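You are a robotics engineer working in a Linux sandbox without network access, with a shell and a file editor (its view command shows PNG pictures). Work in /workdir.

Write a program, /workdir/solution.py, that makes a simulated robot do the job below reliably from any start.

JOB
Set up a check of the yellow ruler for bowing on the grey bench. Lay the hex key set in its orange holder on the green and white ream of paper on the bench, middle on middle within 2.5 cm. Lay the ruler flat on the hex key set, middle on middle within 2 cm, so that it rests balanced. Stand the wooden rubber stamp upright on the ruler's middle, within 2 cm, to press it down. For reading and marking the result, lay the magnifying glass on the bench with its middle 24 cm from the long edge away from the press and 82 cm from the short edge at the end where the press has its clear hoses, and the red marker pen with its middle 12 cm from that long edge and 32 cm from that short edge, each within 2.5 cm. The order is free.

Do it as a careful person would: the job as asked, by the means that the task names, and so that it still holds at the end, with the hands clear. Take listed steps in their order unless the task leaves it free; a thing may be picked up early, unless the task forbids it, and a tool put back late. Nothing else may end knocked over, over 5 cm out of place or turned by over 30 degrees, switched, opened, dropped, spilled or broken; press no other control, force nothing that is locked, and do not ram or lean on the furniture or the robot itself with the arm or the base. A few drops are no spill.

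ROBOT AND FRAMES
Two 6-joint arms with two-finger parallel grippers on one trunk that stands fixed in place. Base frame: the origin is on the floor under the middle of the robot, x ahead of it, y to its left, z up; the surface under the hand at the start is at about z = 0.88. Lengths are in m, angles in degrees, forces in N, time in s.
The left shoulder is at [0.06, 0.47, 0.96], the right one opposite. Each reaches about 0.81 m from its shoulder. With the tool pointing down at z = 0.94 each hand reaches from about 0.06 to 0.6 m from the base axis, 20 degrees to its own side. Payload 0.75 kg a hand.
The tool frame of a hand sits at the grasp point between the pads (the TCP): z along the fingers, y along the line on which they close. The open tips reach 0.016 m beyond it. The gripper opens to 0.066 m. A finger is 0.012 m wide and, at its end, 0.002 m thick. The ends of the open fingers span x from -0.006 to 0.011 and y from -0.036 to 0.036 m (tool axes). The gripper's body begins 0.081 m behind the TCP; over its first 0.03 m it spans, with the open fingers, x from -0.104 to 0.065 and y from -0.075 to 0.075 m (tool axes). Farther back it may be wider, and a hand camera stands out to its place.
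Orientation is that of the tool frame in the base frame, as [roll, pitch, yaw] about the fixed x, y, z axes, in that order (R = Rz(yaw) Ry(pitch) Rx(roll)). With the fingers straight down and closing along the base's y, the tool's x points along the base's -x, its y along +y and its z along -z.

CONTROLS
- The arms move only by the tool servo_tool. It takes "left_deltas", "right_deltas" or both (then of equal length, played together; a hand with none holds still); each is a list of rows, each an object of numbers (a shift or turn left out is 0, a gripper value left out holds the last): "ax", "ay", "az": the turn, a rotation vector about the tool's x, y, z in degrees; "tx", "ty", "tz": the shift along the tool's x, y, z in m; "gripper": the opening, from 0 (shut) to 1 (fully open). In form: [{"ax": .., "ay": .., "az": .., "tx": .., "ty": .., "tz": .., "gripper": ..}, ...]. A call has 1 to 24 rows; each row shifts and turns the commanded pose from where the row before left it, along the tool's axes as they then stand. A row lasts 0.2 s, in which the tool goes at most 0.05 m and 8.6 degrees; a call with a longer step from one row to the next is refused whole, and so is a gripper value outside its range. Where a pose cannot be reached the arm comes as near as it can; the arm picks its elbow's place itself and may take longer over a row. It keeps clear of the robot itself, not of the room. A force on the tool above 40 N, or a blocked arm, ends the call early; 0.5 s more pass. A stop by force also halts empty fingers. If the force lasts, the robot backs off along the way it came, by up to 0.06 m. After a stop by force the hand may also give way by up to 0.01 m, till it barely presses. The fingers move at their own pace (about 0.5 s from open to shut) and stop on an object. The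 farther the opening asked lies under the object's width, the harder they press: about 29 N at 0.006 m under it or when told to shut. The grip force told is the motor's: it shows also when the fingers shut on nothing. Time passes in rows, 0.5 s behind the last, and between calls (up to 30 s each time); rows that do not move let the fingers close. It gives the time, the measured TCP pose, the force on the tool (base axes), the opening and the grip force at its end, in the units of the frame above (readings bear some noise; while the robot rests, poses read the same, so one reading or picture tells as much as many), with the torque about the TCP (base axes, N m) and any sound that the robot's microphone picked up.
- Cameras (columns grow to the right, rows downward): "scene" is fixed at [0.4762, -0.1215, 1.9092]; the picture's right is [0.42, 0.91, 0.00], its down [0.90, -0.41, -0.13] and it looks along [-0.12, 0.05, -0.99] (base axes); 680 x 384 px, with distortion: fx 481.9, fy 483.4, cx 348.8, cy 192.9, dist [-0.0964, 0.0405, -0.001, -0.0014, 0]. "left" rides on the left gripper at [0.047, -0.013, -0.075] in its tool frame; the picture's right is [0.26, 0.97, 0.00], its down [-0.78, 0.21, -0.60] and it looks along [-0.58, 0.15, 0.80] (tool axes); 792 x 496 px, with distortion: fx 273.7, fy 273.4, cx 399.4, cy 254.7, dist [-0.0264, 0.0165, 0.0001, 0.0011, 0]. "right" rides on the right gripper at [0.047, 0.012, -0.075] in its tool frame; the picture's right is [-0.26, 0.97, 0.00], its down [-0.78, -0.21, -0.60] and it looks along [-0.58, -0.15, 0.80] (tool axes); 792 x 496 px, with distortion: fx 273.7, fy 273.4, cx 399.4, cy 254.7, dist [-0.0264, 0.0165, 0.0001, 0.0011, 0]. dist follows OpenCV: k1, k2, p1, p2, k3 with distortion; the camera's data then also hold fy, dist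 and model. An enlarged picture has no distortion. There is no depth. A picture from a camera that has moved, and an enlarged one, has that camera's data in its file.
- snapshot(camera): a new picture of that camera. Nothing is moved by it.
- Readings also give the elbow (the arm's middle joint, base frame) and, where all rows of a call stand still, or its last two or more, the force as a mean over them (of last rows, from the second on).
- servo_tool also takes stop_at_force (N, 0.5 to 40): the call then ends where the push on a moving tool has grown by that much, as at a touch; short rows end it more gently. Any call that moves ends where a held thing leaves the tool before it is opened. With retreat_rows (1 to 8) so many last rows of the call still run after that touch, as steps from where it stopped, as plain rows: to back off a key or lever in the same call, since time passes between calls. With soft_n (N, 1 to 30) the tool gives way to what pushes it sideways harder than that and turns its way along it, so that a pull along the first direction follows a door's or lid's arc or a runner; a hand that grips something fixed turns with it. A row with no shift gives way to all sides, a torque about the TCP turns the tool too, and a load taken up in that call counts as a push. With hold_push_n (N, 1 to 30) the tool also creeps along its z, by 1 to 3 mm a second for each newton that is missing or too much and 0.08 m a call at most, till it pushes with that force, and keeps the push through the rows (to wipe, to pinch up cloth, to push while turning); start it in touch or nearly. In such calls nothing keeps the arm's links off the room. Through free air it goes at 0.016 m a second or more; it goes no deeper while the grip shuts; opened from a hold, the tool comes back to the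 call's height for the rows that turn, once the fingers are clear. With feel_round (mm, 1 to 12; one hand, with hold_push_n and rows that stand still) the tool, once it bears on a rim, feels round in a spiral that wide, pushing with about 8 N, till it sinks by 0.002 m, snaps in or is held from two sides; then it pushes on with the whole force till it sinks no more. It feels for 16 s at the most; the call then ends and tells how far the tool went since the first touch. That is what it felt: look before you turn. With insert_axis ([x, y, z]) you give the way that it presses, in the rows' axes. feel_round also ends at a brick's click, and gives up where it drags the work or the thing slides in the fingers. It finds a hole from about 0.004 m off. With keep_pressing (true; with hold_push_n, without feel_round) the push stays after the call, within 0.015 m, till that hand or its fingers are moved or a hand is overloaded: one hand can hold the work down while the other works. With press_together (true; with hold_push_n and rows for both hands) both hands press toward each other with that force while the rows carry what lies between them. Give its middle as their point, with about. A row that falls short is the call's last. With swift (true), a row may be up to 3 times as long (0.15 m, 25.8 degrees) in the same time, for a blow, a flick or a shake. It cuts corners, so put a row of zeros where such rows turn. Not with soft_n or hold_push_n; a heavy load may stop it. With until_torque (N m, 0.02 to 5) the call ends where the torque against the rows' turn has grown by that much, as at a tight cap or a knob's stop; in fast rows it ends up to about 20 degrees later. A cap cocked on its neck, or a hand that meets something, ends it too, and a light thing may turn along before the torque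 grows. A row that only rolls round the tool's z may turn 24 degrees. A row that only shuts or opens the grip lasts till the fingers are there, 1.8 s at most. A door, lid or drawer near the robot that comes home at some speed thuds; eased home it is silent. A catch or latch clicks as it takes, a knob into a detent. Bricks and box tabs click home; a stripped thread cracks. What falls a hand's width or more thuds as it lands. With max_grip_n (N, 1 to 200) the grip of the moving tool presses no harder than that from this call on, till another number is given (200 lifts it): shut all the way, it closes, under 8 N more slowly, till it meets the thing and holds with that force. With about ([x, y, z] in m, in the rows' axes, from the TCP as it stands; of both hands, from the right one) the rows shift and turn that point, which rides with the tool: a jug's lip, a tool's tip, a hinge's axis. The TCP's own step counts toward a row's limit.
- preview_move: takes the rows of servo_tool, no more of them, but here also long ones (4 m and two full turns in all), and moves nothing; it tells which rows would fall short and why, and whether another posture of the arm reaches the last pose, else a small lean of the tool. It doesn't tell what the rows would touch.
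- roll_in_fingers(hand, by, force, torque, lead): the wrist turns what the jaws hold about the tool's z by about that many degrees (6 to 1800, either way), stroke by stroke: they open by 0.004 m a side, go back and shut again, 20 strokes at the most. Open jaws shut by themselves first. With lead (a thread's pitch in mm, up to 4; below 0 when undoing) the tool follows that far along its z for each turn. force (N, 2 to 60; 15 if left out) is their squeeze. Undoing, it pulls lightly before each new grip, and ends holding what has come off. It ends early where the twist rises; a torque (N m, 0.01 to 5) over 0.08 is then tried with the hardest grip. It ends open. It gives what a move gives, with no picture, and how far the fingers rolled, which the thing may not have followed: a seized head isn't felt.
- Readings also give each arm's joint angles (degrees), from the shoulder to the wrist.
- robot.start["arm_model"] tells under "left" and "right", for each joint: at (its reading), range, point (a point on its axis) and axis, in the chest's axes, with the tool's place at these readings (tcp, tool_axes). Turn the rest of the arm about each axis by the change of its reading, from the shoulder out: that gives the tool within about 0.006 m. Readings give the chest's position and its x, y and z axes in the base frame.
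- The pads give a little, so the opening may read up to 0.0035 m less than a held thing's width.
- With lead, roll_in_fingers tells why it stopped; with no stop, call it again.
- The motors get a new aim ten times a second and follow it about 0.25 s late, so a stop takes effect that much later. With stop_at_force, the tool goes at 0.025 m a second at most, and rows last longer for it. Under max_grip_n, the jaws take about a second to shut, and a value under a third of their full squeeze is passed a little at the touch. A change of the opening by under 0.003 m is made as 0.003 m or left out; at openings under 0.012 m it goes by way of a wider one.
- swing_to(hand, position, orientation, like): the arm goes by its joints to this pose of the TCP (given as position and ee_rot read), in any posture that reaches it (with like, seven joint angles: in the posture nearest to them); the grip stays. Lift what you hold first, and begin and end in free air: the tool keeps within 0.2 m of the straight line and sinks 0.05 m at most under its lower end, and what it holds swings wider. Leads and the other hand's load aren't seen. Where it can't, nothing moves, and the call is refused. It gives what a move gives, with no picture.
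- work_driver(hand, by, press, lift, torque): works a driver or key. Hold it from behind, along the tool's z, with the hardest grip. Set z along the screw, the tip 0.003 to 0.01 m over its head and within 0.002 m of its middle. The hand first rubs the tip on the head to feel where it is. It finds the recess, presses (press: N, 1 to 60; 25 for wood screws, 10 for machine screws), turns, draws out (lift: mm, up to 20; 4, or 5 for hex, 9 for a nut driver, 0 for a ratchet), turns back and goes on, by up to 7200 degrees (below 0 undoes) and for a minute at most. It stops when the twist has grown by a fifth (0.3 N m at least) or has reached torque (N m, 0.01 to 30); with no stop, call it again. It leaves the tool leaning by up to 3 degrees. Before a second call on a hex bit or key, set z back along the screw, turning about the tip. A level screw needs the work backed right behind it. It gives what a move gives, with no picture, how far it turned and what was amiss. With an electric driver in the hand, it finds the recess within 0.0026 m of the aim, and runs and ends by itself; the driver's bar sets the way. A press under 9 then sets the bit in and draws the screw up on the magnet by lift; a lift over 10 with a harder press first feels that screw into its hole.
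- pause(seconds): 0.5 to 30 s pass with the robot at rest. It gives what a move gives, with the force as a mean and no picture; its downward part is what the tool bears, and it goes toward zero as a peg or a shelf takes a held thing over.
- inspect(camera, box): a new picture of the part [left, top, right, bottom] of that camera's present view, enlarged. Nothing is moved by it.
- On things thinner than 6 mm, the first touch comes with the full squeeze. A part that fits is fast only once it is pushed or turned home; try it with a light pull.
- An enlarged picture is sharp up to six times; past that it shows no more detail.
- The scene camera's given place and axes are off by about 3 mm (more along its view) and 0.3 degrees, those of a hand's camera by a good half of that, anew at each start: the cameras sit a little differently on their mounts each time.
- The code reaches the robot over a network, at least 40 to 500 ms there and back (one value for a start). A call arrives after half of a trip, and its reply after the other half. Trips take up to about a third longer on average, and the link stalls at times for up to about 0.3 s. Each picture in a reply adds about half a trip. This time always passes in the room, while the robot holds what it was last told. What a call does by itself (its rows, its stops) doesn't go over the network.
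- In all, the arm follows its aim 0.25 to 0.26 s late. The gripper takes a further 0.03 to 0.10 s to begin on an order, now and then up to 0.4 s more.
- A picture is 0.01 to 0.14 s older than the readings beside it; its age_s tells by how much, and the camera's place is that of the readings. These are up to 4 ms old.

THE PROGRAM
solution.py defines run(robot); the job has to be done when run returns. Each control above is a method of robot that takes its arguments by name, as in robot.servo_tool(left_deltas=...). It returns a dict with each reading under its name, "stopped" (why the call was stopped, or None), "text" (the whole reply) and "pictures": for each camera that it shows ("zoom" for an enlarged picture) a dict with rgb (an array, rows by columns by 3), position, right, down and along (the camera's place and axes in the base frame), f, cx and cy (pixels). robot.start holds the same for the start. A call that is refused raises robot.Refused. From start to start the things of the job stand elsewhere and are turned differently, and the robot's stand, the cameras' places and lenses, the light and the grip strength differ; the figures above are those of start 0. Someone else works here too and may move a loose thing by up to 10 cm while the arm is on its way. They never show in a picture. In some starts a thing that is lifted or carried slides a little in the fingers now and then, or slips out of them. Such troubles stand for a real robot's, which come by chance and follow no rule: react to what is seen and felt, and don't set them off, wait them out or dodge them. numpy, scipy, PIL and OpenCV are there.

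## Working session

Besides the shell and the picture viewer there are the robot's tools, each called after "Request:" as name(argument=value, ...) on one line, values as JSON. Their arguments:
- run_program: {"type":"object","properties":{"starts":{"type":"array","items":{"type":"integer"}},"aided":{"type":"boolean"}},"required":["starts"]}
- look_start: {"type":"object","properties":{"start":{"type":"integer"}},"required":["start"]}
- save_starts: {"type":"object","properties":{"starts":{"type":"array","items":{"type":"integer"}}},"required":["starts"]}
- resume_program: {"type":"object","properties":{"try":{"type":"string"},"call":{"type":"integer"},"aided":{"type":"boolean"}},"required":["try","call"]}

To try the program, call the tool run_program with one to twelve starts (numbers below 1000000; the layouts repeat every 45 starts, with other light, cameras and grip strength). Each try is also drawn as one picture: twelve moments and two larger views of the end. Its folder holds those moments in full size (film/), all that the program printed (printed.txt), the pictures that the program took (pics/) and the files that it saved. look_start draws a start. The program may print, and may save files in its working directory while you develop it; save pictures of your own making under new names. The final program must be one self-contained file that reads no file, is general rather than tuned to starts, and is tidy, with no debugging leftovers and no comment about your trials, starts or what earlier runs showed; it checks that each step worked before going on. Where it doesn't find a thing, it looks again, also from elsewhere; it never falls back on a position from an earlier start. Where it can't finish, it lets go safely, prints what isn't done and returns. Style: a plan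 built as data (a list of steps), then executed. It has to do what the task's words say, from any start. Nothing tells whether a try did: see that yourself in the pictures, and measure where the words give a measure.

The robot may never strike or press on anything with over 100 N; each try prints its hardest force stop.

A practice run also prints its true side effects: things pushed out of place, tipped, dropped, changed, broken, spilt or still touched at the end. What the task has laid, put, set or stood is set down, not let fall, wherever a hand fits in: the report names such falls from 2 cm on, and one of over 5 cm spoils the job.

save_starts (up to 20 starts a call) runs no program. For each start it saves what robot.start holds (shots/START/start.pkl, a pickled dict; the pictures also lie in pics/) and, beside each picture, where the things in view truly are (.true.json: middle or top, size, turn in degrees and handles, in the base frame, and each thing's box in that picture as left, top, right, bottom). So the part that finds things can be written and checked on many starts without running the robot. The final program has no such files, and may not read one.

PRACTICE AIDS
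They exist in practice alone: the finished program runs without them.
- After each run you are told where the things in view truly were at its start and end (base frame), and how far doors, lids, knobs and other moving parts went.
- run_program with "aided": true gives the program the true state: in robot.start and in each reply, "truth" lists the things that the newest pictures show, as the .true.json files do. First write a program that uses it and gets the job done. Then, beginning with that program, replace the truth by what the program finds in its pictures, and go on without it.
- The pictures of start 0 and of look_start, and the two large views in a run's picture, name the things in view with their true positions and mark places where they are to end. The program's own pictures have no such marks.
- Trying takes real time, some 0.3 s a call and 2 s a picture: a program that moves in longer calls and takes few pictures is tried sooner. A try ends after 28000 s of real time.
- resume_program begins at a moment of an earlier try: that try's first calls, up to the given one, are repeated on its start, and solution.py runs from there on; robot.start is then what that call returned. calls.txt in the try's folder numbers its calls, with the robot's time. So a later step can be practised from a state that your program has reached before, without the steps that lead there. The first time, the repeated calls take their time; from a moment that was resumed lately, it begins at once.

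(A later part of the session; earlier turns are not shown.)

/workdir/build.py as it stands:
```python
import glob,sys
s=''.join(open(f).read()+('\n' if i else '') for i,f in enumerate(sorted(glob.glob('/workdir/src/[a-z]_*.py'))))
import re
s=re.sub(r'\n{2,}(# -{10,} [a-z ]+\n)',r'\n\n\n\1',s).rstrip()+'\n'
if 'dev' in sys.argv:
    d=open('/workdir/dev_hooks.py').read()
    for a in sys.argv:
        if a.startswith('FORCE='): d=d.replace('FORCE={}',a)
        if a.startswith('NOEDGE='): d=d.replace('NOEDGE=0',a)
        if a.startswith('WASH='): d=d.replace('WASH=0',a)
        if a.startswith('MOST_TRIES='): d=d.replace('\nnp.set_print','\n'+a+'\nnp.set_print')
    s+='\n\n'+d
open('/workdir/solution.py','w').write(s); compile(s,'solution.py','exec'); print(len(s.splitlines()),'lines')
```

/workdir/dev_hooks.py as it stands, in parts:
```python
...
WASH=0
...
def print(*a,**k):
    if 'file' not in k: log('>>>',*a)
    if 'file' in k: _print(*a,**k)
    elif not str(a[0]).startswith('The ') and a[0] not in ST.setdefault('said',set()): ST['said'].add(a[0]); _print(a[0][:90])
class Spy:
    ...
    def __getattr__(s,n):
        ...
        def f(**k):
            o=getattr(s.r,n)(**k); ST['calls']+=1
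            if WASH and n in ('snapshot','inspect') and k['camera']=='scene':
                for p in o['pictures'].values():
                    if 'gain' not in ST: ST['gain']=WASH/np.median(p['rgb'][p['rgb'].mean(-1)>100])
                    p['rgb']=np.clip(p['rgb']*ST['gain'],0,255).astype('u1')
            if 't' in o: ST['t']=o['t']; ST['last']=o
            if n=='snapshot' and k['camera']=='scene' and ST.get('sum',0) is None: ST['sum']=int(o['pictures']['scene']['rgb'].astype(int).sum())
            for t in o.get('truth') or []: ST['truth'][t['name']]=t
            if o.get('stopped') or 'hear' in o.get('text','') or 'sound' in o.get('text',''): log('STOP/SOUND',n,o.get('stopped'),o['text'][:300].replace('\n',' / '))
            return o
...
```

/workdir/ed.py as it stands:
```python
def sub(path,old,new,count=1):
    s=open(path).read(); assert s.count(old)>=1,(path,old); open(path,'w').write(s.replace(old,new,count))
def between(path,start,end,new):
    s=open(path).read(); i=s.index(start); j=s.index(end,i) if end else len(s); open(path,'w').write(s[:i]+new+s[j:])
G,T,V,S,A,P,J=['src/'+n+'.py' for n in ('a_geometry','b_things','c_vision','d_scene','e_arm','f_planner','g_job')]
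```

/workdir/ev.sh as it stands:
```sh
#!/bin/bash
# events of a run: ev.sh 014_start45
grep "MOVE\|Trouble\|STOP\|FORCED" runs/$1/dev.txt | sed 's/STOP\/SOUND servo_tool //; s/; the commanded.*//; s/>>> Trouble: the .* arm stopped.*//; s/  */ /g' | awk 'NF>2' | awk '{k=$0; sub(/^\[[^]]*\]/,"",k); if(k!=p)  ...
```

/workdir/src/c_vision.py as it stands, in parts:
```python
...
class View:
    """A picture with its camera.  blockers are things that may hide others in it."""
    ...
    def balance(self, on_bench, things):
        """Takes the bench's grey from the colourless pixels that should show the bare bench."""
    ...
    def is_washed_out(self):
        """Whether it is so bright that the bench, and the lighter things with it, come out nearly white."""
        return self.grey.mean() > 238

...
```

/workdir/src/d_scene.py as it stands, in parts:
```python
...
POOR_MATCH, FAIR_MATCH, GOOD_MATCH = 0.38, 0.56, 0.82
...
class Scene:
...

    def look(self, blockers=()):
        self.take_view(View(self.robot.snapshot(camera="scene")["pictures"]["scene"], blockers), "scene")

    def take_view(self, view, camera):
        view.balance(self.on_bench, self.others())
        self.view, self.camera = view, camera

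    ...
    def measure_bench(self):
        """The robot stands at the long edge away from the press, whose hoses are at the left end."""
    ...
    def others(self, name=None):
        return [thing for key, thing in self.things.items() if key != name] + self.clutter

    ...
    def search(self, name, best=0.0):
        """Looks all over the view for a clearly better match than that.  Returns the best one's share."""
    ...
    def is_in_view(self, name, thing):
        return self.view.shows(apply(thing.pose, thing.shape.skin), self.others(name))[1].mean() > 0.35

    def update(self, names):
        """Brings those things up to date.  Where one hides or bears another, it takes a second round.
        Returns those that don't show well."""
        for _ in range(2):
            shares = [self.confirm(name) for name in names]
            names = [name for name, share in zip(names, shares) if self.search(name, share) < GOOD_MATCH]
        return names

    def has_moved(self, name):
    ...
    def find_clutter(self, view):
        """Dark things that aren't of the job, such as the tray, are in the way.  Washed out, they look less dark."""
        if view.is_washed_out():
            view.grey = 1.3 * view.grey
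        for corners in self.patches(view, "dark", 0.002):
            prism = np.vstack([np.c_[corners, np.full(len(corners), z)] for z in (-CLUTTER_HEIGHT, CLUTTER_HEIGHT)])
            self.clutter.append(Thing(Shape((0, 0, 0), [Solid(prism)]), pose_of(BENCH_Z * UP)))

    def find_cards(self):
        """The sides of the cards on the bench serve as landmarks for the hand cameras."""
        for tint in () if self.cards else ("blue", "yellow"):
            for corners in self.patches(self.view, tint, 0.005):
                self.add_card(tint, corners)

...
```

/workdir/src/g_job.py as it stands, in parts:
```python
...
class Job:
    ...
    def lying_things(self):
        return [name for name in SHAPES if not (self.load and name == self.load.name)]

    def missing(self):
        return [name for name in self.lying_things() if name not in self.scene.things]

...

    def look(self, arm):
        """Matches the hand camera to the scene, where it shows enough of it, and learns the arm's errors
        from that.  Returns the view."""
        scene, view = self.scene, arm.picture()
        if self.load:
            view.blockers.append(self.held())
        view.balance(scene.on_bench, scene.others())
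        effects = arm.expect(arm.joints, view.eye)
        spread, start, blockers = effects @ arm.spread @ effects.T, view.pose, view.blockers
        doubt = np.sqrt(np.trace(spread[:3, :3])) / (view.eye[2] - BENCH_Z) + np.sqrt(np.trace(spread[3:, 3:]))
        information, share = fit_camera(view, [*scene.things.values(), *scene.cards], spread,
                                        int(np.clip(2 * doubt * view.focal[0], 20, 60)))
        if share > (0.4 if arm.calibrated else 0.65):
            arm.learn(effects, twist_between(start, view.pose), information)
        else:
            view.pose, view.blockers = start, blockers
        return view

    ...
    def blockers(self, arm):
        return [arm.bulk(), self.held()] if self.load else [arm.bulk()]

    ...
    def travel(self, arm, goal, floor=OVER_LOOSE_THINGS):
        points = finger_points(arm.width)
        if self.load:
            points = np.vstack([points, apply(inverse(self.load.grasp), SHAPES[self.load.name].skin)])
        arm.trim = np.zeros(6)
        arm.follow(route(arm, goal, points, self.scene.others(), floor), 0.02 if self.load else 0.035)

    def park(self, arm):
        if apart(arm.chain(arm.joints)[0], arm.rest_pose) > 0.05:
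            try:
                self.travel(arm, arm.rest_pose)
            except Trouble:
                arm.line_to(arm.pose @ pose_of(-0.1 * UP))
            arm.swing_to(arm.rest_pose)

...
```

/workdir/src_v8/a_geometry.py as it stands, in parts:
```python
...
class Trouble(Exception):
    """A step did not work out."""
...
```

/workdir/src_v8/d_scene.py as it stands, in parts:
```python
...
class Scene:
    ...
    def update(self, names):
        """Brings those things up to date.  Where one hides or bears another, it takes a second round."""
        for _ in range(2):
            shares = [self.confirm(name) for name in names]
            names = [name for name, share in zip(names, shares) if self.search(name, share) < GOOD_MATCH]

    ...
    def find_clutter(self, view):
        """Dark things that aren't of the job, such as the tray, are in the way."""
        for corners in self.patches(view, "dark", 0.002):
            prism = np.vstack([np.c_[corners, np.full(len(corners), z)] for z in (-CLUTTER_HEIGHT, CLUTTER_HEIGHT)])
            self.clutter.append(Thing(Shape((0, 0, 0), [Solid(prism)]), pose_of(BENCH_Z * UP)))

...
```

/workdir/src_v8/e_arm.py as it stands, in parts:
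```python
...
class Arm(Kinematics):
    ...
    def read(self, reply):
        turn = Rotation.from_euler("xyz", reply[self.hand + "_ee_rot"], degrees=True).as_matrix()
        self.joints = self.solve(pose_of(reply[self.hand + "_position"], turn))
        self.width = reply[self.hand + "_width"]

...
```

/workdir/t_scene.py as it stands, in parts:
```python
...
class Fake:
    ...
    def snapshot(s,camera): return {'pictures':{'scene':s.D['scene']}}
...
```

```bash
cd /workdir && python3 - <<'E'
exec(open('ed.py').read())
sub(S,'''such as the tray, are in the way.  Washed out, they look less dark."""
        if view.is_washed_out():
            view.grey = 1.3 * view.grey
''','''such as the tray, are in the way."""
''')
sub(S,'''    def look(self, blockers=()):
        self.take_view(View(self.robot.snapshot(camera="scene")["pictures"]["scene"], blockers), "scene")
''','''    def look(self, blockers=()):
        """Where the bench comes out white, it is taken to be brighter still."""
        self.take_view(View(self.robot.snapshot(camera="scene")["pictures"]["scene"], blockers), "scene")
        if self.view.is_washed_out():
            self.view.grey *= 1.3
''')
sub(S,'''it takes a second round.
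        Returns those that don't show well."""''','''it takes a second round."""''')
sub(S,''' < GOOD_MATCH]
        return names
''',''' < GOOD_MATCH]
''')
between(J,'    def missing(self):','    def look(self, arm):','''    def in_doubt(self):
        return [name for name in self.lying_things() if name not in self.scene.things or name in self.scene.unsure]

    def survey(self):
        """Brings the scene up to date, with the hand cameras too where the scene camera doesn't suffice.
        A washed-out picture serves only for first guesses and as a last resort."""
        scene = self.scene
        scene.look(self.blockers(self.load.arm) if self.load else [])
        overview = scene.view
        if not overview.is_washed_out():
            scene.update(self.lying_things())
            scene.measure_bench()
            scene.find_cards()
        elif not scene.things:
            scene.update(self.lying_things())
            scene.unsure = set(scene.things)
        for arm in self.arms if not self.load else ():
            for lookout in arm.lookouts:
                if self.in_doubt() or scene.edges is None:
                    self.search_from(arm, lookout)
            self.park(arm)
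        if overview.is_washed_out():
            scene.view, scene.camera = overview, "scene"
            scene.update(self.in_doubt())
        if scene.edges is None:
            raise Trouble("the bench's edges are not to be seen")
        if self.in_doubt():
            print("Not to be seen: " + ", ".join(self.in_doubt()) + ".")
        elif not scene.clutter and not self.load:
            scene.find_clutter(overview)

    def search_from(self, arm, lookout):
        scene = self.scene
        self.travel(arm, lookout)
        scene.take_view(self.look(arm), arm.hand)
        if arm.calibrated:
            scene.measure_bench()
        scene.update([name for name in self.in_doubt()
                      if name not in scene.things or scene.is_in_view(name, scene.things[name])])

''')
E
grep -n "missing\|unsure" src/*.py dev_hooks.py | cut -c1-170; python3 build.py dev WASH=400
```

```text
src/d_scene.py:93:        self.unsure = set()
src/d_scene.py:197:        above = self.lying_on(name) if name in self.things and name not in self.unsure else []
src/d_scene.py:202:                        for key, other in self.things.items() if key != name and key not in self.unsure))
src/d_scene.py:238:            share = float(name not in self.unsure)
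src/d_scene.py:241:        if share < (FAIR_MATCH if name in self.unsure else POOR_MATCH):
src/d_scene.py:243:        self.unsure.discard(name)
src/g_job.py:40:        return [name for name in self.lying_things() if name not in self.scene.things or name in self.scene.unsure]
src/g_job.py:54:            scene.unsure = set(scene.things)
src/g_job.py:128:            self.scene.unsure.add(name)
src/g_job.py:459:        scene.unsure.add(name)
src/g_job.py:497:        self.scene.unsure.add(name)
dev_hooks.py:69:    before=dict(things={k:t.pose for k,t in s.scene.things.items()},unsure=set(s.scene.unsure),clutter=[t.shape.corners for t in s.scene.clutter],load=s.l
2001 lines
```

Request:
run_program(starts=[247,248,236,249,250,251,252], aided=true)

```text
start 247: the program ran to its end; ended at 735 s after 445 calls; force stops 1, the hardest at 40 N; side effects: none; picture: runs/042_start247/film.png
truly, at the start (base frame, m): hex key set middle [0.426, 0.14, 0.894], turned 180.0 degrees; ream of paper middle [0.591, -0.102, 0.906], turned 84.0 degrees; ruler middle [0.313, -0.241, 0.881], turned 180.0 degrees; rubber stamp middle [0.419, -0.304, 0.919], turned 180.0 degrees; magnifying glass middle [0.34, -0.57, 0.889], turned 180.0 degrees; layout bench top [0.57, -0.38, 0.88], turned 180.0 degrees; marker pen middle [0.397, 0.314, 0.889], turned 180.0 degrees; blank blue card middle [0.62, 0.145, 0.88], its own corners [[0.52, 0.297, 0.88], [0.51, 0.0, 0.88], [0.72, -0.007, 0.88], [0.73, 0.289, 0.88]], 100% lying open
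truly, at the end (base frame, m): hex key set middle [0.595, -0.102, 0.946], turned 65.0 degrees; ream of paper middle [0.591, -0.102, 0.906], turned 84.0 degrees; ruler middle [0.595, -0.102, 0.962], turned -166.0 degrees; rubber stamp middle [0.597, -0.103, 1.002], turned 178.0 degrees; magnifying glass middle [0.453, -0.398, 0.889], turned -176.0 degrees; layout bench top [0.57, -0.38, 0.88], turned 180.0 degrees; marker pen middle [0.338, 0.101, 0.889], turned 125.0 degrees
truly, parts that move: air blast knob turns from -120 (shut) to 120 (open) degrees: 0 at the start, 0 to 0 on the way, 0 at the end
Trouble: the right arm stopped in row 8 (right hand): the held thing left the tool; the co
Trouble: the right arm stopped in row 1 (right hand): the force on the tool passed its lim
Trouble: the rubber stamp is not where it was.
All is done.

start 248: the program ran to its end; ended at 781 s after 447 calls; force stops 0; side effects: stamp tipped; picture: runs/042_start248/film.png
truly, at the start (base frame, m): hex key set middle [0.516, 0.359, 0.894], turned 180.0 degrees; ream of paper middle [0.583, 0.191, 0.906], turned 176.0 degrees; ruler middle [0.535, -0.007, 0.881], turned 180.0 degrees; rubber stamp middle [0.635, -0.133, 0.919], turned 180.0 degrees; magnifying glass middle [0.41, -0.424, 0.889], turned 180.0 degrees; layout bench top [0.67, -0.23, 0.88], turned 180.0 degrees; marker pen middle [0.422, 0.472, 0.889], turned 180.0 degrees
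truly, at the end (base frame, m): hex key set middle [0.607, 0.186, 0.946], turned 165.0 degrees; ream of paper middle [0.608, 0.188, 0.906], turned 175.0 degrees; ruler middle [0.605, 0.186, 0.962], turned 105.0 degrees; rubber stamp middle [0.401, -0.423, 0.902], turned -77.0 degrees; magnifying glass middle [0.555, -0.242, 0.889], turned -145.0 degrees; layout bench top [0.67, -0.23, 0.88], turned 180.0 degrees; marker pen middle [0.443, 0.249, 0.889], turned 85.0 degrees
truly, parts that move: air blast knob turns from -120 (shut) to 120 (open) degrees: 0 at the start, 0 to 0 on the way, 0 at the end
Trouble: the rubber stamp is not where it was.
Trouble: something is in the right hand's way down.
Trouble: no way was found to go on.
Not done: rubber stamp.

start 236: the program ran to its end; ended at 82 s after 44 calls; force stops 0; side effects: none; picture: runs/042_start236/film.png
truly, at the start (base frame, m): hex key set middle [0.425, 0.136, 0.894], turned 180.0 degrees; ream of paper middle [0.425, -0.027, 0.906], turned -171.0 degrees; ruler middle [0.351, -0.206, 0.881], turned 180.0 degrees; rubber stamp middle [0.317, -0.259, 0.919], turned 180.0 degrees; magnifying glass middle [0.333, -0.511, 0.889], turned 180.0 degrees; layout bench top [0.57, -0.33, 0.88], turned 180.0 degrees; marker pen middle [0.351, 0.225, 0.889], turned 180.0 degrees; spray bottle trigger middle [0.82, 0.441, 1.105], turned to -0.0 degrees (shut 0.0, open 20.0); blank blue card middle [0.62, 0.195, 0.88], its own corners [[0.52, 0.347, 0.88], [0.51, 0.05, 0.88], [0.72, 0.043, 0.88], [0.73, 0.339, 0.88]], 100% lying open
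truly, at the end (base frame, m): hex key set middle [0.425, 0.136, 0.894], turned 180.0 degrees; ream of paper middle [0.425, -0.027, 0.906], turned -171.0 degrees; ruler middle [0.351, -0.206, 0.881], turned 180.0 degrees; rubber stamp middle [0.317, -0.259, 0.919], turned 180.0 degrees; magnifying glass middle [0.333, -0.511, 0.889], turned 180.0 degrees; layout bench top [0.57, -0.33, 0.88], turned 180.0 degrees; marker pen middle [0.351, 0.225, 0.889], turned 180.0 degrees; blank blue card middle [0.62, 0.195, 0.88], its own corners [[0.52, 0.347, 0.88], [0.51, 0.05, 0.88], [0.72, 0.043, 0.88], [0.73, 0.339, 0.88]], 100% lying open
truly, parts that move: spray bottle trigger turns from 0 (shut) to 20 (open) degrees: -0 at the start, -0 to -0 on the way, -0 at the end
Trouble: not enough values to unpack (expected 3, got 0).
Not done: hex key set, marker pen, ruler, rubber stamp, magnifying glass.

start 249: the program ran to its end; ended at 644 s after 382 calls; force stops 0; side effects: none; picture: runs/042_start249/film.png
truly, at the start (base frame, m): hex key set middle [0.397, 0.187, 0.894], turned -180.0 degrees; ream of paper middle [0.497, 0.021, 0.906], turned 179.0 degrees; ruler middle [0.401, -0.109, 0.881], turned -180.0 degrees; rubber stamp middle [0.477, -0.197, 0.919], turned -180.0 degrees; magnifying glass middle [0.373, -0.358, 0.889], turned -180.0 degrees; layout bench top [0.62, -0.28, 0.88], turned -180.0 degrees; marker pen middle [0.386, 0.405, 0.889], turned -180.0 degrees
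truly, at the end (base frame, m): hex key set middle [0.496, 0.021, 0.946], turned 139.0 degrees; ream of paper middle [0.497, 0.021, 0.906], turned 179.0 degrees; ruler middle [0.496, 0.02, 0.962], turned -131.0 degrees; rubber stamp middle [0.497, 0.02, 1.002], turned -132.0 degrees; magnifying glass middle [0.508, -0.293, 0.889], turned -111.0 degrees; layout bench top [0.62, -0.28, 0.88], turned -180.0 degrees; marker pen middle [0.396, 0.198, 0.889], turned 139.0 degrees
truly, parts that move: air blast knob turns from -120 (shut) to 120 (open) degrees: 0 at the start, 0 to 0 on the way, 0 at the end
All is done.

start 250: the program ran to its end; ended at 555 s after 366 calls; force stops 0; side effects: none; picture: runs/042_start250/film.png
truly, at the start (base frame, m): hex key set middle [0.311, 0.159, 0.894], turned 180.0 degrees; ream of paper middle [0.471, -0.039, 0.906], turned 171.0 degrees; ruler middle [0.399, -0.227, 0.881], turned 180.0 degrees; rubber stamp middle [0.335, -0.334, 0.919], turned 180.0 degrees; magnifying glass middle [0.327, -0.528, 0.889], turned 180.0 degrees; layout bench top [0.57, -0.33, 0.88], turned 180.0 degrees; marker pen middle [0.317, 0.365, 0.889], turned 180.0 degrees; finished work tray middle [0.615, -0.495, 0.895], turned -90.0 degrees; gold flower proof card middle [0.615, -0.495, 0.884], its own corners [[0.51, -0.347, 0.884], [0.51, -0.644, 0.884], [0.72, -0.644, 0.884], [0.72, -0.347, 0.884]], 100% lying open; blank blue card middle [0.62, 0.195, 0.88], its own corners [[0.52, 0.347, 0.88], [0.51, 0.05, 0.88], [0.72, 0.043, 0.88], [0.73, 0.339, 0.88]], 100% lying open; red foil roll middle [0.81, -0.33, 0.942], turned -80.0 degrees; silver foil roll middle [0.82, -0.42, 0.942], turned -100.0 degrees
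truly, at the end (base frame, m): hex key set middle [0.471, -0.039, 0.946], turned 131.0 degrees; ream of paper middle [0.471, -0.039, 0.906], turned 171.0 degrees; ruler middle [0.471, -0.038, 0.962], turned -139.0 degrees; rubber stamp middle [0.473, -0.036, 1.002], turned -149.0 degrees; magnifying glass middle [0.457, -0.344, 0.889], turned -108.0 degrees; layout bench top [0.57, -0.33, 0.88], turned 180.0 degrees; marker pen middle [0.344, 0.15, 0.889], turned 142.0 degrees
truly, parts that move: air blast knob turns from -120 (shut) to 120 (open) degrees: 0 at the start, 0 to 0 on the way, 0 at the end
Trouble: the rubber stamp is not where it was.
All is done.

start 251: the program ran to its end; ended at 879 s after 458 calls; force stops 0; side effects: none; picture: runs/042_start251/film.png
truly, at the start (base frame, m): hex key set middle [0.472, 0.218, 0.894], turned -180.0 degrees; ream of paper middle [0.448, -0.033, 0.906], turned -3.0 degrees; ruler middle [0.367, -0.165, 0.881], turned -180.0 degrees; rubber stamp middle [0.405, -0.323, 0.919], turned -180.0 degrees; magnifying glass middle [0.414, -0.407, 0.889], turned -180.0 degrees; layout bench top [0.62, -0.33, 0.88], turned -180.0 degrees; marker pen middle [0.481, 0.304, 0.889], turned -180.0 degrees; blank blue card middle [0.67, 0.195, 0.88], its own corners [[0.57, 0.347, 0.88], [0.56, 0.05, 0.88], [0.77, 0.043, 0.88], [0.78, 0.34, 0.88]], 100% lying open; finished work tray middle [0.665, -0.495, 0.895], turned -90.0 degrees; gold flower proof card middle [0.665, -0.495, 0.884], its own corners [[0.56, -0.347, 0.884], [0.56, -0.644, 0.884], [0.77, -0.644, 0.884], [0.77, -0.347, 0.884]], 100% lying open
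truly, at the end (base frame, m): hex key set middle [0.446, -0.032, 0.946], turned 127.0 degrees; ream of paper middle [0.448, -0.033, 0.906], turned -3.0 degrees; ruler middle [0.447, -0.035, 0.962], turned -132.0 degrees; rubber stamp middle [0.446, -0.035, 1.002], turned -134.0 degrees; magnifying glass middle [0.519, -0.346, 0.889], turned 88.0 degrees; layout bench top [0.62, -0.33, 0.88], turned -180.0 degrees; marker pen middle [0.393, 0.147, 0.889], turned 137.0 degrees
Trouble: the magnifying glass is not where it was.
Trouble: the ruler is not where it was.
All is done.

start 252: the program ran to its end; ended at 730 s after 484 calls; force stops 0; side effects: none; picture: runs/042_start252/film.png
truly, at the start (base frame, m): hex key set middle [0.428, 0.309, 0.894], turned 180.0 degrees; ream of paper middle [0.575, 0.104, 0.906], turned 9.0 degrees; ruler middle [0.37, -0.106, 0.881], turned 180.0 degrees; rubber stamp middle [0.343, -0.249, 0.919], turned 180.0 degrees; magnifying glass middle [0.32, -0.463, 0.889], turned 180.0 degrees; layout bench top [0.57, -0.23, 0.88], turned 180.0 degrees; marker pen middle [0.377, 0.481, 0.889], turned 180.0 degrees; blank blue card middle [0.62, 0.295, 0.88], its own corners [[0.52, 0.447, 0.88], [0.51, 0.15, 0.88], [0.72, 0.143, 0.88], [0.73, 0.439, 0.88]], 100% lying open
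truly, at the end (base frame, m): hex key set middle [0.576, 0.104, 0.946], turned 129.0 degrees; ream of paper middle [0.575, 0.104, 0.906], turned 9.0 degrees; ruler middle [0.574, 0.103, 0.962], turned -21.0 degrees; rubber stamp middle [0.581, 0.099, 1.002], turned 158.0 degrees; magnifying glass middle [0.457, -0.244, 0.889], turned -111.0 degrees; layout bench top [0.57, -0.23, 0.88], turned 180.0 degrees; marker pen middle [0.345, 0.254, 0.889], turned 139.0 degrees
truly, parts that move: air blast knob turns from -120 (shut) to 120 (open) degrees: 0 at the start, 0 to 0 on the way, 0 at the end; sheet gap knob turns from 0 (shut) to 180 (open) degrees: 0 at the start, 0 to 0 on the way, 0 at the end
Trouble: the left arm stopped in row 2 (left hand): the held thing left the tool; the comm
Trouble: the ruler is not where it was.
All is done.
```

```bash
cd /workdir && ./ev.sh 042_start248;  grep "survey v" runs/042_start248/dev.txt | sed 's/\[[-0-9. ]*\]//g'| cut -c1-260; awk '/MOVE rubber/{c++} c>=1' runs/042_start248/dev.txt | head -60 | cut -c1-200
```

```text
[67 t87] MOVE ream of paper left cost 0.1 SLIDE lean 30 up 1 roll 0 s -167 to [607.5 183. 906.2] yaw -4
[112 t169] MOVE hex key set left cost 1.6 lean 30 up 1 roll 0 s -16 to [607.5 178.5 946.5] yaw -14
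[163 t251] MOVE ruler left cost 3.2 lean 45 up 1 roll 0 s -35 to [603.8 179.2 962. ] yaw -75
[220 t347] MOVE magnifying glass right cost 3.2 lean 30 up 1 roll 0 s 7 to [ 555.8 -249.2 889. ] yaw 35
[279 t449] MOVE marker pen left cost 5.1 lean 0 up 1 roll 20 s 2 to [435.5 244.6 889.2] yaw -95
[344 t562] MOVE rubber stamp right cost 9.5 lean -60 up 1 roll 0 s -5 to [480. -0. 919.] yaw 100
[349 t575] >>> Trouble: the rubber stamp is not where it was.
[365 t622] MOVE rubber stamp right cost 9.0 lean -60 up 1 roll 0 s -5 to [480. -0. 919.] yaw 100
[398 t673] >>> Trouble: something is in the right hand's way down.
[400 t679] >>> Trouble: no way was found to go on.
[67 t87] survey v4  rea:0.582,0.185,0.880,-4 rul:0.534,-0.013,0.880,1 mag:0.412,-0.429,0.880,-2 mar:0.422,0.464,0.880,-0 rub:0.630,-0.138,0.880,-18RP hex:0.518,0.352,0.880,0
[112 t169] survey v14  rea:0.608,0.179,0.880,-4 rul:0.534,-0.013,0.880,1 mag:0.412,-0.429,0.880,-2 mar:0.422,0.464,0.880,-0 rub:0.630,-0.138,0.880,-18RP hex:0.518,0.352,0.880,0
[163 t251] survey v26  rea:0.606,0.179,0.880,-5 rul:0.534,-0.013,0.880,1 mag:0.412,-0.429,0.880,-2 mar:0.422,0.464,0.880,-0 rub:0.630,-0.138,0.880,-18RP hex:0.604,0.179,0.932,-15
[220 t347] survey v38  rea:0.606,0.179,0.880,-5 mag:0.412,-0.429,0.880,-2 mar:0.422,0.464,0.880,-0 rub:0.630,-0.138,0.880,-18RP hex:0.604,0.178,0.932,-15 rul:0.604,0.179,0.961,-76
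[279 t449] survey v52  rea:0.606,0.179,0.880,-5 mar:0.422,0.464,0.880,-0 rub:0.630,-0.138,0.880,-18RP hex:0.604,0.178,0.932,-15 rul:0.604,0.179,0.961,-76 mag:0.555,-0.245,0.880,38
[344 t562] survey v66  rea:0.606,0.179,0.880,-5 rub:0.630,-0.138,0.880,-18RP hex:0.604,0.178,0.932,-15 rul:0.604,0.179,0.961,-76 mag:0.555,-0.245,0.880,38 mar:0.440,0.241,0.880,-95
[365 t622] survey v73  rea:0.606,0.179,0.880,-5 rub:0.631,-0.141,0.880,0RP hex:0.604,0.178,0.932,-15 rul:0.604,0.179,0.961,-76 mag:0.555,-0.245,0.880,38 mar:0.440,0.241,0.880,-95
[400 t679] survey v84  rea:0.606,0.179,0.880,-5 hex:0.604,0.178,0.932,-15 rul:0.604,0.179,0.961,-76 mag:0.555,-0.245,0.880,38 mar:0.440,0.241,0.880,-95
[402 t683] survey v85  rea:0.606,0.179,0.880,-5 hex:0.604,0.178,0.932,-15 rul:0.604,0.179,0.961,-76 mag:0.555,-0.245,0.880,38 mar:0.440,0.241,0.880,-95
[404 t687] survey v86  rea:0.606,0.179,0.880,-5 hex:0.604,0.178,0.932,-15 rul:0.604,0.179,0.961,-76 mag:0.555,-0.245,0.880,38 mar:0.440,0.241,0.880,-95
[447 t781] survey v92  rea:0.606,0.179,0.880,-5 hex:0.604,0.178,0.932,-15 rul:0.604,0.179,0.961,-76 mag:0.555,-0.245,0.880,38 mar:0.440,0.241,0.880,-95 rub:0.400,-0.427,0.880,102RP
[344 t562] MOVE rubber stamp right cost 9.5 lean -60 up 1 roll 0 s -5 to [480.  -0. 919.] yaw 100
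[344 t562] >>> The right hand carries the rubber stamp.
[345 t566]     grip 53.0 -> 52.7 f 0.0 moved [-0.5 -2.4  1.5  0.7 -0.1 -0.1]
[347 t575]   travelled right off [-1.6  0.4 53.3  0.1 -0.1  0.1] q [ 44.  48.  40. -43.  71.  66.]
[348 t575]     check v67 {'rea': 0.4, 'rub': 0.0, 'hex': 0.01, 'rul': 0.08, 'mag': 0.97, 'mar': 0.29}
[349 t575]   look v68 reach 51 share 0.48 moved [ 0.1  3.6 -2.9  0.3  0.   0.4] sd [2.3 1.4 2.  0.5 0.6 0.6] grey [228. 235. 228.]
[349 t575] >>> Trouble: the rubber stamp is not where it was.
[351 t586]   travelled right off [ 1.5  0.8 -0.2  0.  -0.2 -0. ] q [ 78. -28. 105.  -0. 104.   6.]
[354 t592]   travelled left off [-2.4  0.9 -0.4  0.1  0.1 -0.4] q [-47.  19.  58.  -3. 114. -27.]
[355 t592]   look v69 reach 20 share 0.96 moved [ 0.5 -0.   0.   0.   0.1 -0.1] sd [1.5 1.9 1.9 0.3 0.2 0.2] grey [160. 169. 171.]
[356 t598]   travelled left off [-1.2 -0.3 -0.1  0.2  0.1 -0.2] q [-13. -13.  91.  -3. 118. -18.]
[357 t598]   look v70 reach 20 share 0.00 moved [ 0. -0.  0. -0.  0. -0.] sd [3.  2.8 2.8 0.4 0.4 0.4] grey [166. 175. 177.]
[358 t604]   travelled left off [ 0.4  0.4  0.6 -0.1  0.   0.2] q [-63.  23.  47.  -0. 125.  -7.]
[359 t604]   look v71 reach 20 share 0.94 moved [-0.4 -1.7 -0.  -0.   0.   0.3] sd [1.4 2.1 1.6 0.1 0.3 0.2] grey [201. 211. 215.]
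[360 t609]   travelled left off [ 2.1  0.6 -0.5  0.3  0.   0.3] q [-75. -31. 108.   1. 104.  -9.]
[362 t615]   travelled right off [-1.7  0.8  1.   0.2 -0.2  0.2] q [ 48.  22.  53.   4. 115.  23.]
[363 t615]   look v72 reach 20 share 0.59 moved [-0.9 -1.   0.1 -0.  -0.  -0.4] sd [2.5 2.6 2.4 0.2 0.3 0.3] grey [236. 241. 235.]
[364 t621]   travelled right off [-1.4  0.7  0.7 -0.1  0.  -0.1] q [ 79. -28. 105.   0. 104.   7.]
[365 t622] survey v73  rea:0.606,0.179,0.880,-5[-1.7 -9.1  0.2] rub:0.631,-0.141,0.880,0RP[180.  73.][ -3.6  -8.4 -16.5] hex:0.604,0.178,0.932,-15[-3.1 -7.6  0.5] rul:0.604,0.179,0.961,-76[-0.8 -7.4  
[365 t622]    miss {'hex': 2, 'mar': 4, 'rul': 0, 'rub': 321, 'mag': 15}
[365 t622] MOVE rubber stamp right cost 9.0 lean -60 up 1 roll 0 s -5 to [480.  -0. 919.] yaw 100
[365 t622] >>> The right hand carries the rubber stamp.
[366 t624]     grip 53.0 -> 52.7 f 0.0 moved [ 0.1 -0.3 -0.4 -0.  -0.  -0. ]
[368 t634]   travelled right off [ 0.6  0.  56.   0.  -0.2  0.1] q [ 40.  36.  61. -37.  50.  53.]
[369 t634]     check v74 {'rea': 0.4, 'rub': 0.03, 'hex': 0.01, 'rul': 0.04, 'mag': 0.94, 'mar': 0.28}
[370 t634]   look v75 reach 34 share 0.50 moved [-0.8 -1.8 -2.  -0.1  0.1 -0.2] sd [2.4 1.6 2.  0.3 0.6 0.5] grey [216. 221. 214.]
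[370 t634]     shares {'rea': 0.55, 'rub': 0.49, 'mag': 0.08} target moved [ 0.7  1.1 -1.5]
[371 t637]   travelled right off [-0.1 -1.3  1.3  0.1 -0.2  0. ] q [ 40.  39.  66. -43.  45.  62.]
[372 t637]     check v76 {'rea': 0.39, 'rub': 0.02, 'hex': 0.01, 'rul': 0.08, 'mag': 0.96, 'mar': 0.27}
[373 t637]   look v77 reach 41 share 0.42 moved [ 0.4  0.   0.3  0.   0.  -0. ] sd [1.8 1.2 1.6 0.4 0.5 0.5] grey [198. 202. 195.]
[373 t637]     shares {'rub': 0.34, 'mag': 0.18} target moved [0. 0. 0.]
[374 t639]       line [-0.3  1.3  0. ] off [-0.2 -0.6  1.1 -0.1 -0.  -0.1]
[374 t639]     settled in 1 [-0.2 -0.6  1.1 -0.1 -0.  -0.1] trim [0. 0. 0. 0. 0. 0.]
[375 t640]       line [ 0.1  0.3 -5.8] off [-0.2  1.1  2.7  0.2 -0.1  0.3]
[376 t642]       line [ 0.3 -0.8 -8.5] off [-0.4  0.4  1.3  0.1 -0.   0.4]
[377 t642]   look v78 reach 32 share 0.39 moved [ 0.3  0.1  0.6 -0.   0.  -0. ] sd [1.5 1.1 1.4 0.4 0.5 0.5] grey [212. 216. 210.]
[377 t642]     shares {'rub': 0.34, 'mag': 0.17} target moved [0. 0. 0.]
[378 t644]       line [ 0.4 -0.4  0. ] off [ 0.6  0.9  0.5 -0.  -0.1  0. ]
[378 t644]     settled in 1 [ 0.6  0.9  0.5 -0.  -0.1  0. ] trim [0. 0. 0. 0. 0. 0.]
[379 t645]       line [-0.1 -0.2 -8.2] off [ 0.   1.3  2.6  0.3 -0.1  0.2]
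[380 t646]       line [ -0.1  -1.5 -10.8] off [-0.1 -0.2  2.6  0.1 -0.1  0.1]
[381 t647]       line [ -0.1  -0.  -10.8] off [ 1.   0.3  1.6  0.1 -0.1 -0. ]
[382 t648]       line [-1.1 -0.6 -9.8] off [ 1.4  0.7  1.8  0.1 -0.3  0.1]
[383 t650]       line [-1.4 -0.7 -2.8] off [ 1.   0.4  0.2  0.1 -0.1 -0. ]
[383 t650]     settled in 1 [ 1.   0.4  0.2  0.1 -0.1 -0. ] trim [0. 0. 0. 0. 0. 0.]
[384 t652]     grip 0.0 -> 29.2 f 20.7 moved [-0.3  0.7 -0.8 -0.1 -0.   0.3]
[386 t660]   travelled right off [ 0.6 -0.5 13.4 -0.3 -0.1  0. ] q [33. 43. 60. 62. 64. 89.]
[387 t660]     check v79 {'rea': 0.39, 'hex': 0.01, 'rul': 0.07, 'mag': 0.94, 'mar': 0.26}
[388 t660]   look v80 reach 37 share 0.80 moved [-2.2  0.7 -3.9 -0.5  0.5  0. ] sd [1.9 1.3 1.7 0.4 0.4 0.3] grey [166. 171. 166.]
[388 t660]     shares {'rea': 0.66, 'mar': 0.86} target moved 
[388 t660]     load v81 share 0.5523429893848399 change in tool axes [ -3.2   0.1  -6.1  -0.  -15.1  -0.1] width 29.2
[389 t663]       line [2.3 0.9 0. ] off [ 0.9  0.6  0.3 -0.2 -0.   0.2]
[389 t663]     settled in 1 [ 0.9  0.6  0.3 -0.2 -0.   0.2] trim [0. 0. 0. 0. 0. 0.]
[390 t664]       line [-0.5 -0.3 -8.2] off [ 0.8  0.6  2.1 -0.   0.   0.1]
[391 t665]       line [ -1.3  -1.  -10.2] off [ 1.7  0.1  4.7  0.2  0.1 -0.3]
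[392 t665]   look v82 reach 28 share 0.66 moved [-2.2  1.9 -0.5  0.2 -0.1  0.1] sd [1.8 1.1 1.1 0.2 0.3 0.3] grey [201. 204. 198.]
[392 t665]     shares {'rea': 0.72, 'hex': 0.92, 'rul': 0.95, 'mar': 0.08} target moved 
[392 t665]     load v83 share 0.5212553809367464 change in tool axes [-0.3  0.1  0.3 -0.  -0.5  0.1] width 29.2
[393 t667]       line [ 0.4 -2.7  0. ] off [-1.2  0.6 -0.1 -0.2  0.4 -0.1]
[396 t671]     settled in 4 [-0.6 -0.5  0.2 -0.  -0.  -0.1] trim [-0.1  1.   1.1 -2.5 -1.  -1.2]
```

```bash
cd /workdir && python3 - <<'E'
exec(open('ed.py').read())
sub(J,'''        view.balance(scene.on_bench, scene.others())
        effects =''','''        view.balance(scene.on_bench, scene.others())
        if not scene.things:
            return view
        effects =''')
d=open('dev_hooks.py').read()
d=d.replace("if WASH and n in","if WASH and n in").replace("ST['gain']=WASH/np.median(p['rgb'][p['rgb'].mean(-1)>100])","ST['gain']=1 if np.median(p['rgb'])>250 else WASH/np.median(p['rgb'][p['rgb'].mean(-1)>100])")
open('dev_hooks.py','w').write(d)
E
python3 build.py dev WASH=3000
```

```text
2003 lines
```

Request:
run_program(starts=[236,253,254], aided=true)

```text
start 236: the program ran to its end; ended at 464 s after 315 calls; force stops 0; side effects: none; picture: runs/043_start236/film.png
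truly, at the start (base frame, m): hex key set middle [0.425, 0.136, 0.894], turned 180.0 degrees; ream of paper middle [0.425, -0.027, 0.906], turned -171.0 degrees; ruler middle [0.351, -0.206, 0.881], turned 180.0 degrees; rubber stamp middle [0.317, -0.259, 0.919], turned 180.0 degrees; magnifying glass middle [0.333, -0.511, 0.889], turned 180.0 degrees; layout bench top [0.57, -0.33, 0.88], turned 180.0 degrees; marker pen middle [0.351, 0.225, 0.889], turned 180.0 degrees; spray bottle trigger middle [0.82, 0.441, 1.105], turned to -0.0 degrees (shut 0.0, open 20.0); blank blue card middle [0.62, 0.195, 0.88], its own corners [[0.52, 0.347, 0.88], [0.51, 0.05, 0.88], [0.72, 0.043, 0.88], [0.73, 0.339, 0.88]], 100% lying open
truly, at the end (base frame, m): hex key set middle [0.425, -0.029, 0.946], turned 129.0 degrees; ream of paper middle [0.425, -0.027, 0.906], turned -171.0 degrees; ruler middle [0.424, -0.029, 0.962], turned 49.0 degrees; rubber stamp middle [0.426, -0.028, 1.002], turned -142.0 degrees; magnifying glass middle [0.467, -0.344, 0.889], turned -110.0 degrees; layout bench top [0.57, -0.33, 0.88], turned 180.0 degrees; marker pen middle [0.34, 0.155, 0.889], turned 129.0 degrees
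truly, parts that move: spray bottle trigger turns from 0 (shut) to 20 (open) degrees: -0 at the start, -0 to -0 on the way, -0 at the end
All is done.

start 253: the program ran to its end; ended at 1394 s after 1032 calls; force stops 0; side effects: none; picture: runs/043_start253/film.png
truly, at the start (base frame, m): hex key set middle [0.483, 0.128, 0.894], turned 180.0 degrees; ream of paper middle [0.52, -0.06, 0.906], turned 180.0 degrees; ruler middle [0.373, -0.195, 0.881], turned 180.0 degrees; rubber stamp middle [0.513, -0.255, 0.919], turned 180.0 degrees; magnifying glass middle [0.376, -0.53, 0.889], turned 180.0 degrees; layout bench top [0.62, -0.38, 0.88], turned 180.0 degrees; marker pen middle [0.421, 0.249, 0.889], turned 180.0 degrees
truly, at the end (base frame, m): hex key set middle [0.602, -0.099, 0.946], turned 130.0 degrees; ream of paper middle [0.52, -0.06, 0.906], turned 180.0 degrees; ruler middle [0.596, -0.244, 0.891], turned -161.0 degrees; rubber stamp middle [0.437, -0.3, 0.919], turned -176.0 degrees; magnifying glass middle [0.52, -0.42, 0.906], turned 150.0 degrees; layout bench top [0.62, -0.38, 0.88], turned 180.0 degrees; marker pen middle [0.388, 0.081, 0.889], turned -179.0 degrees
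truly, parts that move: air blast knob turns from -120 (shut) to 120 (open) degrees: 0 at the start, 0 to 0 on the way, 0 at the end
Trouble: the hex key set is not where it was.
Not to be seen: hex key set.
Trouble: something is in the right hand's way down.
Trouble: the ruler is not where it was.
Trouble: the ruler is not in the right hand as it should be.
Trouble: the ruler doesn't touch down.
Not done: ruler, rubber stamp.

start 254: the program ran to its end; ended at 959 s after 430 calls; force stops 0; side effects: none; picture: runs/043_start254/film.png
truly, at the start (base frame, m): hex key set middle [0.357, 0.239, 0.894], turned -180.0 degrees; ream of paper middle [0.457, 0.075, 0.906], turned -8.0 degrees; ruler middle [0.361, -0.191, 0.881], turned -180.0 degrees; rubber stamp middle [0.326, -0.247, 0.919], turned -180.0 degrees; magnifying glass middle [0.369, -0.428, 0.889], turned -180.0 degrees; layout bench top [0.57, -0.28, 0.88], turned -180.0 degrees; marker pen middle [0.348, 0.432, 0.889], turned -180.0 degrees; blank blue card middle [0.62, 0.245, 0.88], its own corners [[0.52, 0.397, 0.88], [0.51, 0.1, 0.88], [0.72, 0.093, 0.88], [0.73, 0.39, 0.88]], 100% lying open; finished work tray middle [0.615, -0.445, 0.895], turned -90.0 degrees; gold flower proof card middle [0.615, -0.445, 0.884], its own corners [[0.51, -0.297, 0.884], [0.51, -0.594, 0.884], [0.72, -0.594, 0.884], [0.72, -0.297, 0.884]], 100% lying open
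truly, at the end (base frame, m): hex key set middle [0.468, 0.076, 0.946], turned -47.0 degrees; ream of paper middle [0.457, 0.075, 0.906], turned -8.0 degrees; ruler middle [0.361, -0.191, 0.881], turned -180.0 degrees; rubber stamp middle [0.326, -0.247, 0.919], turned -180.0 degrees; magnifying glass middle [0.369, -0.428, 0.889], turned -180.0 degrees; layout bench top [0.57, -0.28, 0.88], turned -180.0 degrees; marker pen middle [0.369, 0.234, 0.889], turned -166.0 degrees
truly, parts that move: air blast knob turns from -120 (shut) to 120 (open) degrees: 0 at the start, 0 to 0 on the way, 0 at the end
Trouble: the bench's edges are not to be seen.
Trouble: the marker pen is not where it was.
Trouble: the left arm stopped in row 9 (left hand): the held thing left the tool; the comm
Trouble: the right camera doesn't show the things where they were.
Not done: ruler, rubber stamp, magnifying glass.
```

```bash
cd /workdir && grep -n "STOP" runs/038_start242/dev.txt | cut -c1-420; awk '{split(substr($1,2),a," "); c=a[1]+0} (c>=28&&c<=36)||(c>=150&&c<=158)' runs/038_start242/dev.txt | cut -c1-200; grep -n "^ *\(33\|34\|155\)\b" runs/038_start242/calls.txt | cut -c1-300; grep -h "held thing left" runs/0{1[3-9],2[0-5],29,34,38,41,42}_*/dev.txt 2>/dev/null | wc -l
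```

```text
33:[33 t60] STOP/SOUND servo_tool stopped in row 10 (left hand): the force on the tool passed its limit at 40 N (the readings are from after the stop); the commanded pose is now the measured one t: 60.5 / left_position: [0.491, 0.0694, 1.0118] / left_ee_rot: [173.0, 13.7, 90.4] / left_force: [-23.6, 19.8, -13.5] / left_torque: [-0.1, -0.23, 0.09] / left_width: 0.0356 / left_grasp_force: 27.4 / left_joint angles: [41.
35:[34 t62] STOP/SOUND servo_tool stopped in row 5 (left hand): the force on the tool passed its limit at 40 N (the readings are from after the stop); the commanded pose is now the measured one t: 62.2 / left_position: [0.494, 0.0811, 1.011] / left_ee_rot: [173.2, 13.3, 90.2] / left_force: [-25.8, 21.6, -14.1] / left_torque: [-0.22, -0.18, -0.03] / left_width: 0.0356 / left_grasp_force: 26.5 / left_joint angles: [39.
137:[155 t243] STOP/SOUND servo_tool stopped in row 1 (right hand): the force on the tool passed its limit at 40 N (the readings are from after the stop); the commanded pose is now the measured one t: 242.9 / left_position: [0.0998, 0.2805, 1.1185] / left_ee_rot: [180.0, -0.2, 109.9] / left_force: [0.4, 0.7, -0.9] / left_mean force: [-0.17, 1.21, -0.46] / left_torque: [-0.15, -0.05, -0.02] / left_width: 0.0295 / left
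[28 t48]       line [  0.2  -0.2 -10.4] off [-0.4 -0.1  1.6 -0.3 -0.1 -0.1]
[29 t49]       line [  0.5  -0.  -10. ] off [-0.   0.2  1.5 -0.1 -0.   0. ]
[30 t50]       line [ 0.  -0.2 -2.5] off [-0.   0.1  2.  -0.1 -0.   0.1]
[30 t50]     settled in 1 [-0.   0.1  2.  -0.1 -0.   0.1] trim [0. 0. 0. 0. 0. 0.]
[31 t52]     grip 0.0 -> 35.6 f 27.0 moved [-0.3 -0.1 -0.7 -0.1  0.1 -0.2]
[33 t60] STOP/SOUND servo_tool stopped in row 10 (left hand): the force on the tool passed its limit at 40 N (the readings are from after the stop); the commanded pose is now the measured one t: 60.5 
[33 t60] >>> Trouble: the left arm stopped in row 10 (left hand): the force on the tool passed its limit at 40 N (the readings are from after the stop); the commanded pose is now the measured one.
[34 t62] STOP/SOUND servo_tool stopped in row 5 (left hand): the force on the tool passed its limit at 40 N (the readings are from after the stop); the commanded pose is now the measured one t: 62.2 /
[34 t62] >>> Trouble: the left arm stopped in row 5 (left hand): the force on the tool passed its limit at 40 N (the readings are from after the stop); the commanded pose is now the measured one.
[35 t67]   travelled left off [ 0.4 -2.6 -4.7  0.3  0.6  0. ] q [-23.   8.  92. -10.  70.  69.]
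[153 t241]     touch z [7.5 4.3 2.9 2.4 2.2 2.3] xy [0.5 0.9]
[155 t243] STOP/SOUND servo_tool stopped in row 1 (right hand): the force on the tool passed its limit at 40 N (the readings are from after the stop); the commanded pose is now the measured one t: 242
[155 t243] >>> Trouble: the right arm stopped in row 1 (right hand): the force on the tool passed its limit at 40 N (the readings are from after the stop); the commanded pose is now the measured one.
[157 t253]   travelled right off [ 0.6  0.1 -0.1 -0.4 -0.3  0.2] q [ 81. -30. 107.  -3. 102.   9.]
33:33 60.5 s servo_tool
34:34 62.2 s servo_tool
155:155 242.9 s servo_tool
112
```

```bash
cd /workdir && python3 - <<'E'
import pickle,glob,re,numpy as np
R=[]
for r in sorted(glob.glob('runs/0[23][0-9]_start*'))+sorted(glob.glob('runs/04[0-2]_start*')):
    if int(r[5:8])<22 or r.endswith('038_start236'): continue
    try: L=pickle.load(open(r+'/lag.pkl','rb')); t=open(r+'/dev.txt').read()
    except: continue
    stops={int(m) for m in re.findall(r'\[(\d+) t\d+\] STOP/SOUND servo_tool stopped[^\n]*force on the tool',t)}
    for l in L:
        p=np.degrees(l['path']); R.append((p[:,2].min(),l['call'] in stops,len(p),l['touch'],np.degrees(l['after'][2]),min(p[0,2],p[-1,2]),r[5:],l['call']))
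for x in R:
    if x[1]: print('min %.0f len %d touch %d at %.0f ends %.0f'%(x[0],x[2],x[3],x[4],x[5]),x[6],x[7])
A=np.array([x[:6] for x in R],float)
for lo,hi in ((0,30),(30,35),(35,40),(40,45),(45,50),(50,60),(60,180)):
    m=(A[:,0]>=lo)&(A[:,0]<hi)&(A[:,2]>3); print(lo,hi,'travels',m.sum(),'stops',int(A[m,1].sum()),'dip in the middle',int((A[m,5]>A[m,0]+3).sum()))
E
```

```text
min 45 len 1 touch 0 at 45 ends 45 027_start152 43
min 89 len 1 touch 0 at 89 ends 89 028_start164 36
min 147 len 1 touch 1 at 147 ends 147 028_start164 176
min 60 len 1 touch 1 at 60 ends 60 035_start228 1120
min 60 len 1 touch 1 at 60 ends 60 035_start228 1225
min 34 len 43 touch 0 at 36 ends 46 038_start242 33
min 35 len 16 touch 0 at 39 ends 35 038_start242 34
0 30 travels 2 stops 0 dip in the middle 0
30 35 travels 44 stops 2 dip in the middle 20
35 40 travels 76 stops 0 dip in the middle 8
40 45 travels 180 stops 0 dip in the middle 18
45 50 travels 454 stops 0 dip in the middle 28
50 60 travels 1745 stops 0 dip in the middle 37
60 180 travels 2720 stops 0 dip in the middle 343
```

```bash
cd /workdir && python3 - <<'E'
import glob,re,collections
C=collections.Counter(); N=collections.Counter(); seen=set()
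for r in sorted(glob.glob('runs/*_start*')):
    try: t=open(r+'/dev.txt').read()
    except: continue
    if 'FORCED' in t or r.endswith('038_start236') or 'All is done' not in t and 'Not done' not in t: continue
    s=r.split('start')[1]
    if s in seen: continue
    seen.add(s); cur=None
    for l in t.splitlines():
        m=re.search(r'MOVE (\w+)',l)
        if m: cur=m.group(1)
        if 'STOP/SOUND' in l and 'held thing left' in l: C[cur]+=1
        m=re.search(r'Trouble: the (\w+).* is not where',l)
        if m: N[(m.group(1),m.group(1)==cur)]+=1
print(len(seen),C,N)
E
```

```text
100 Counter({'hex': 13, 'ruler': 12, 'magnifying': 8, 'marker': 3}) Counter({('magnifying', True): 14, ('ruler', False): 11, ('marker', True): 10, ('hex', True): 9, ('ruler', True): 5, ('hex', False): 3, ('rubber', True): 1})
```

```bash
cd /workdir; grep -l -i "tipped" runs/*/printed.txt runs/*/*.txt 2>/dev/null | head; ls runs/038_start231 | grep -v "^v[0-9]\|^b[0-9]"
```

```text
calls.txt
dev.txt
film
film.png
lag.pkl
pics
printed.txt
solution.py
```

```bash
cd /workdir
python3 build.py dev
```

```text
2003 lines
```

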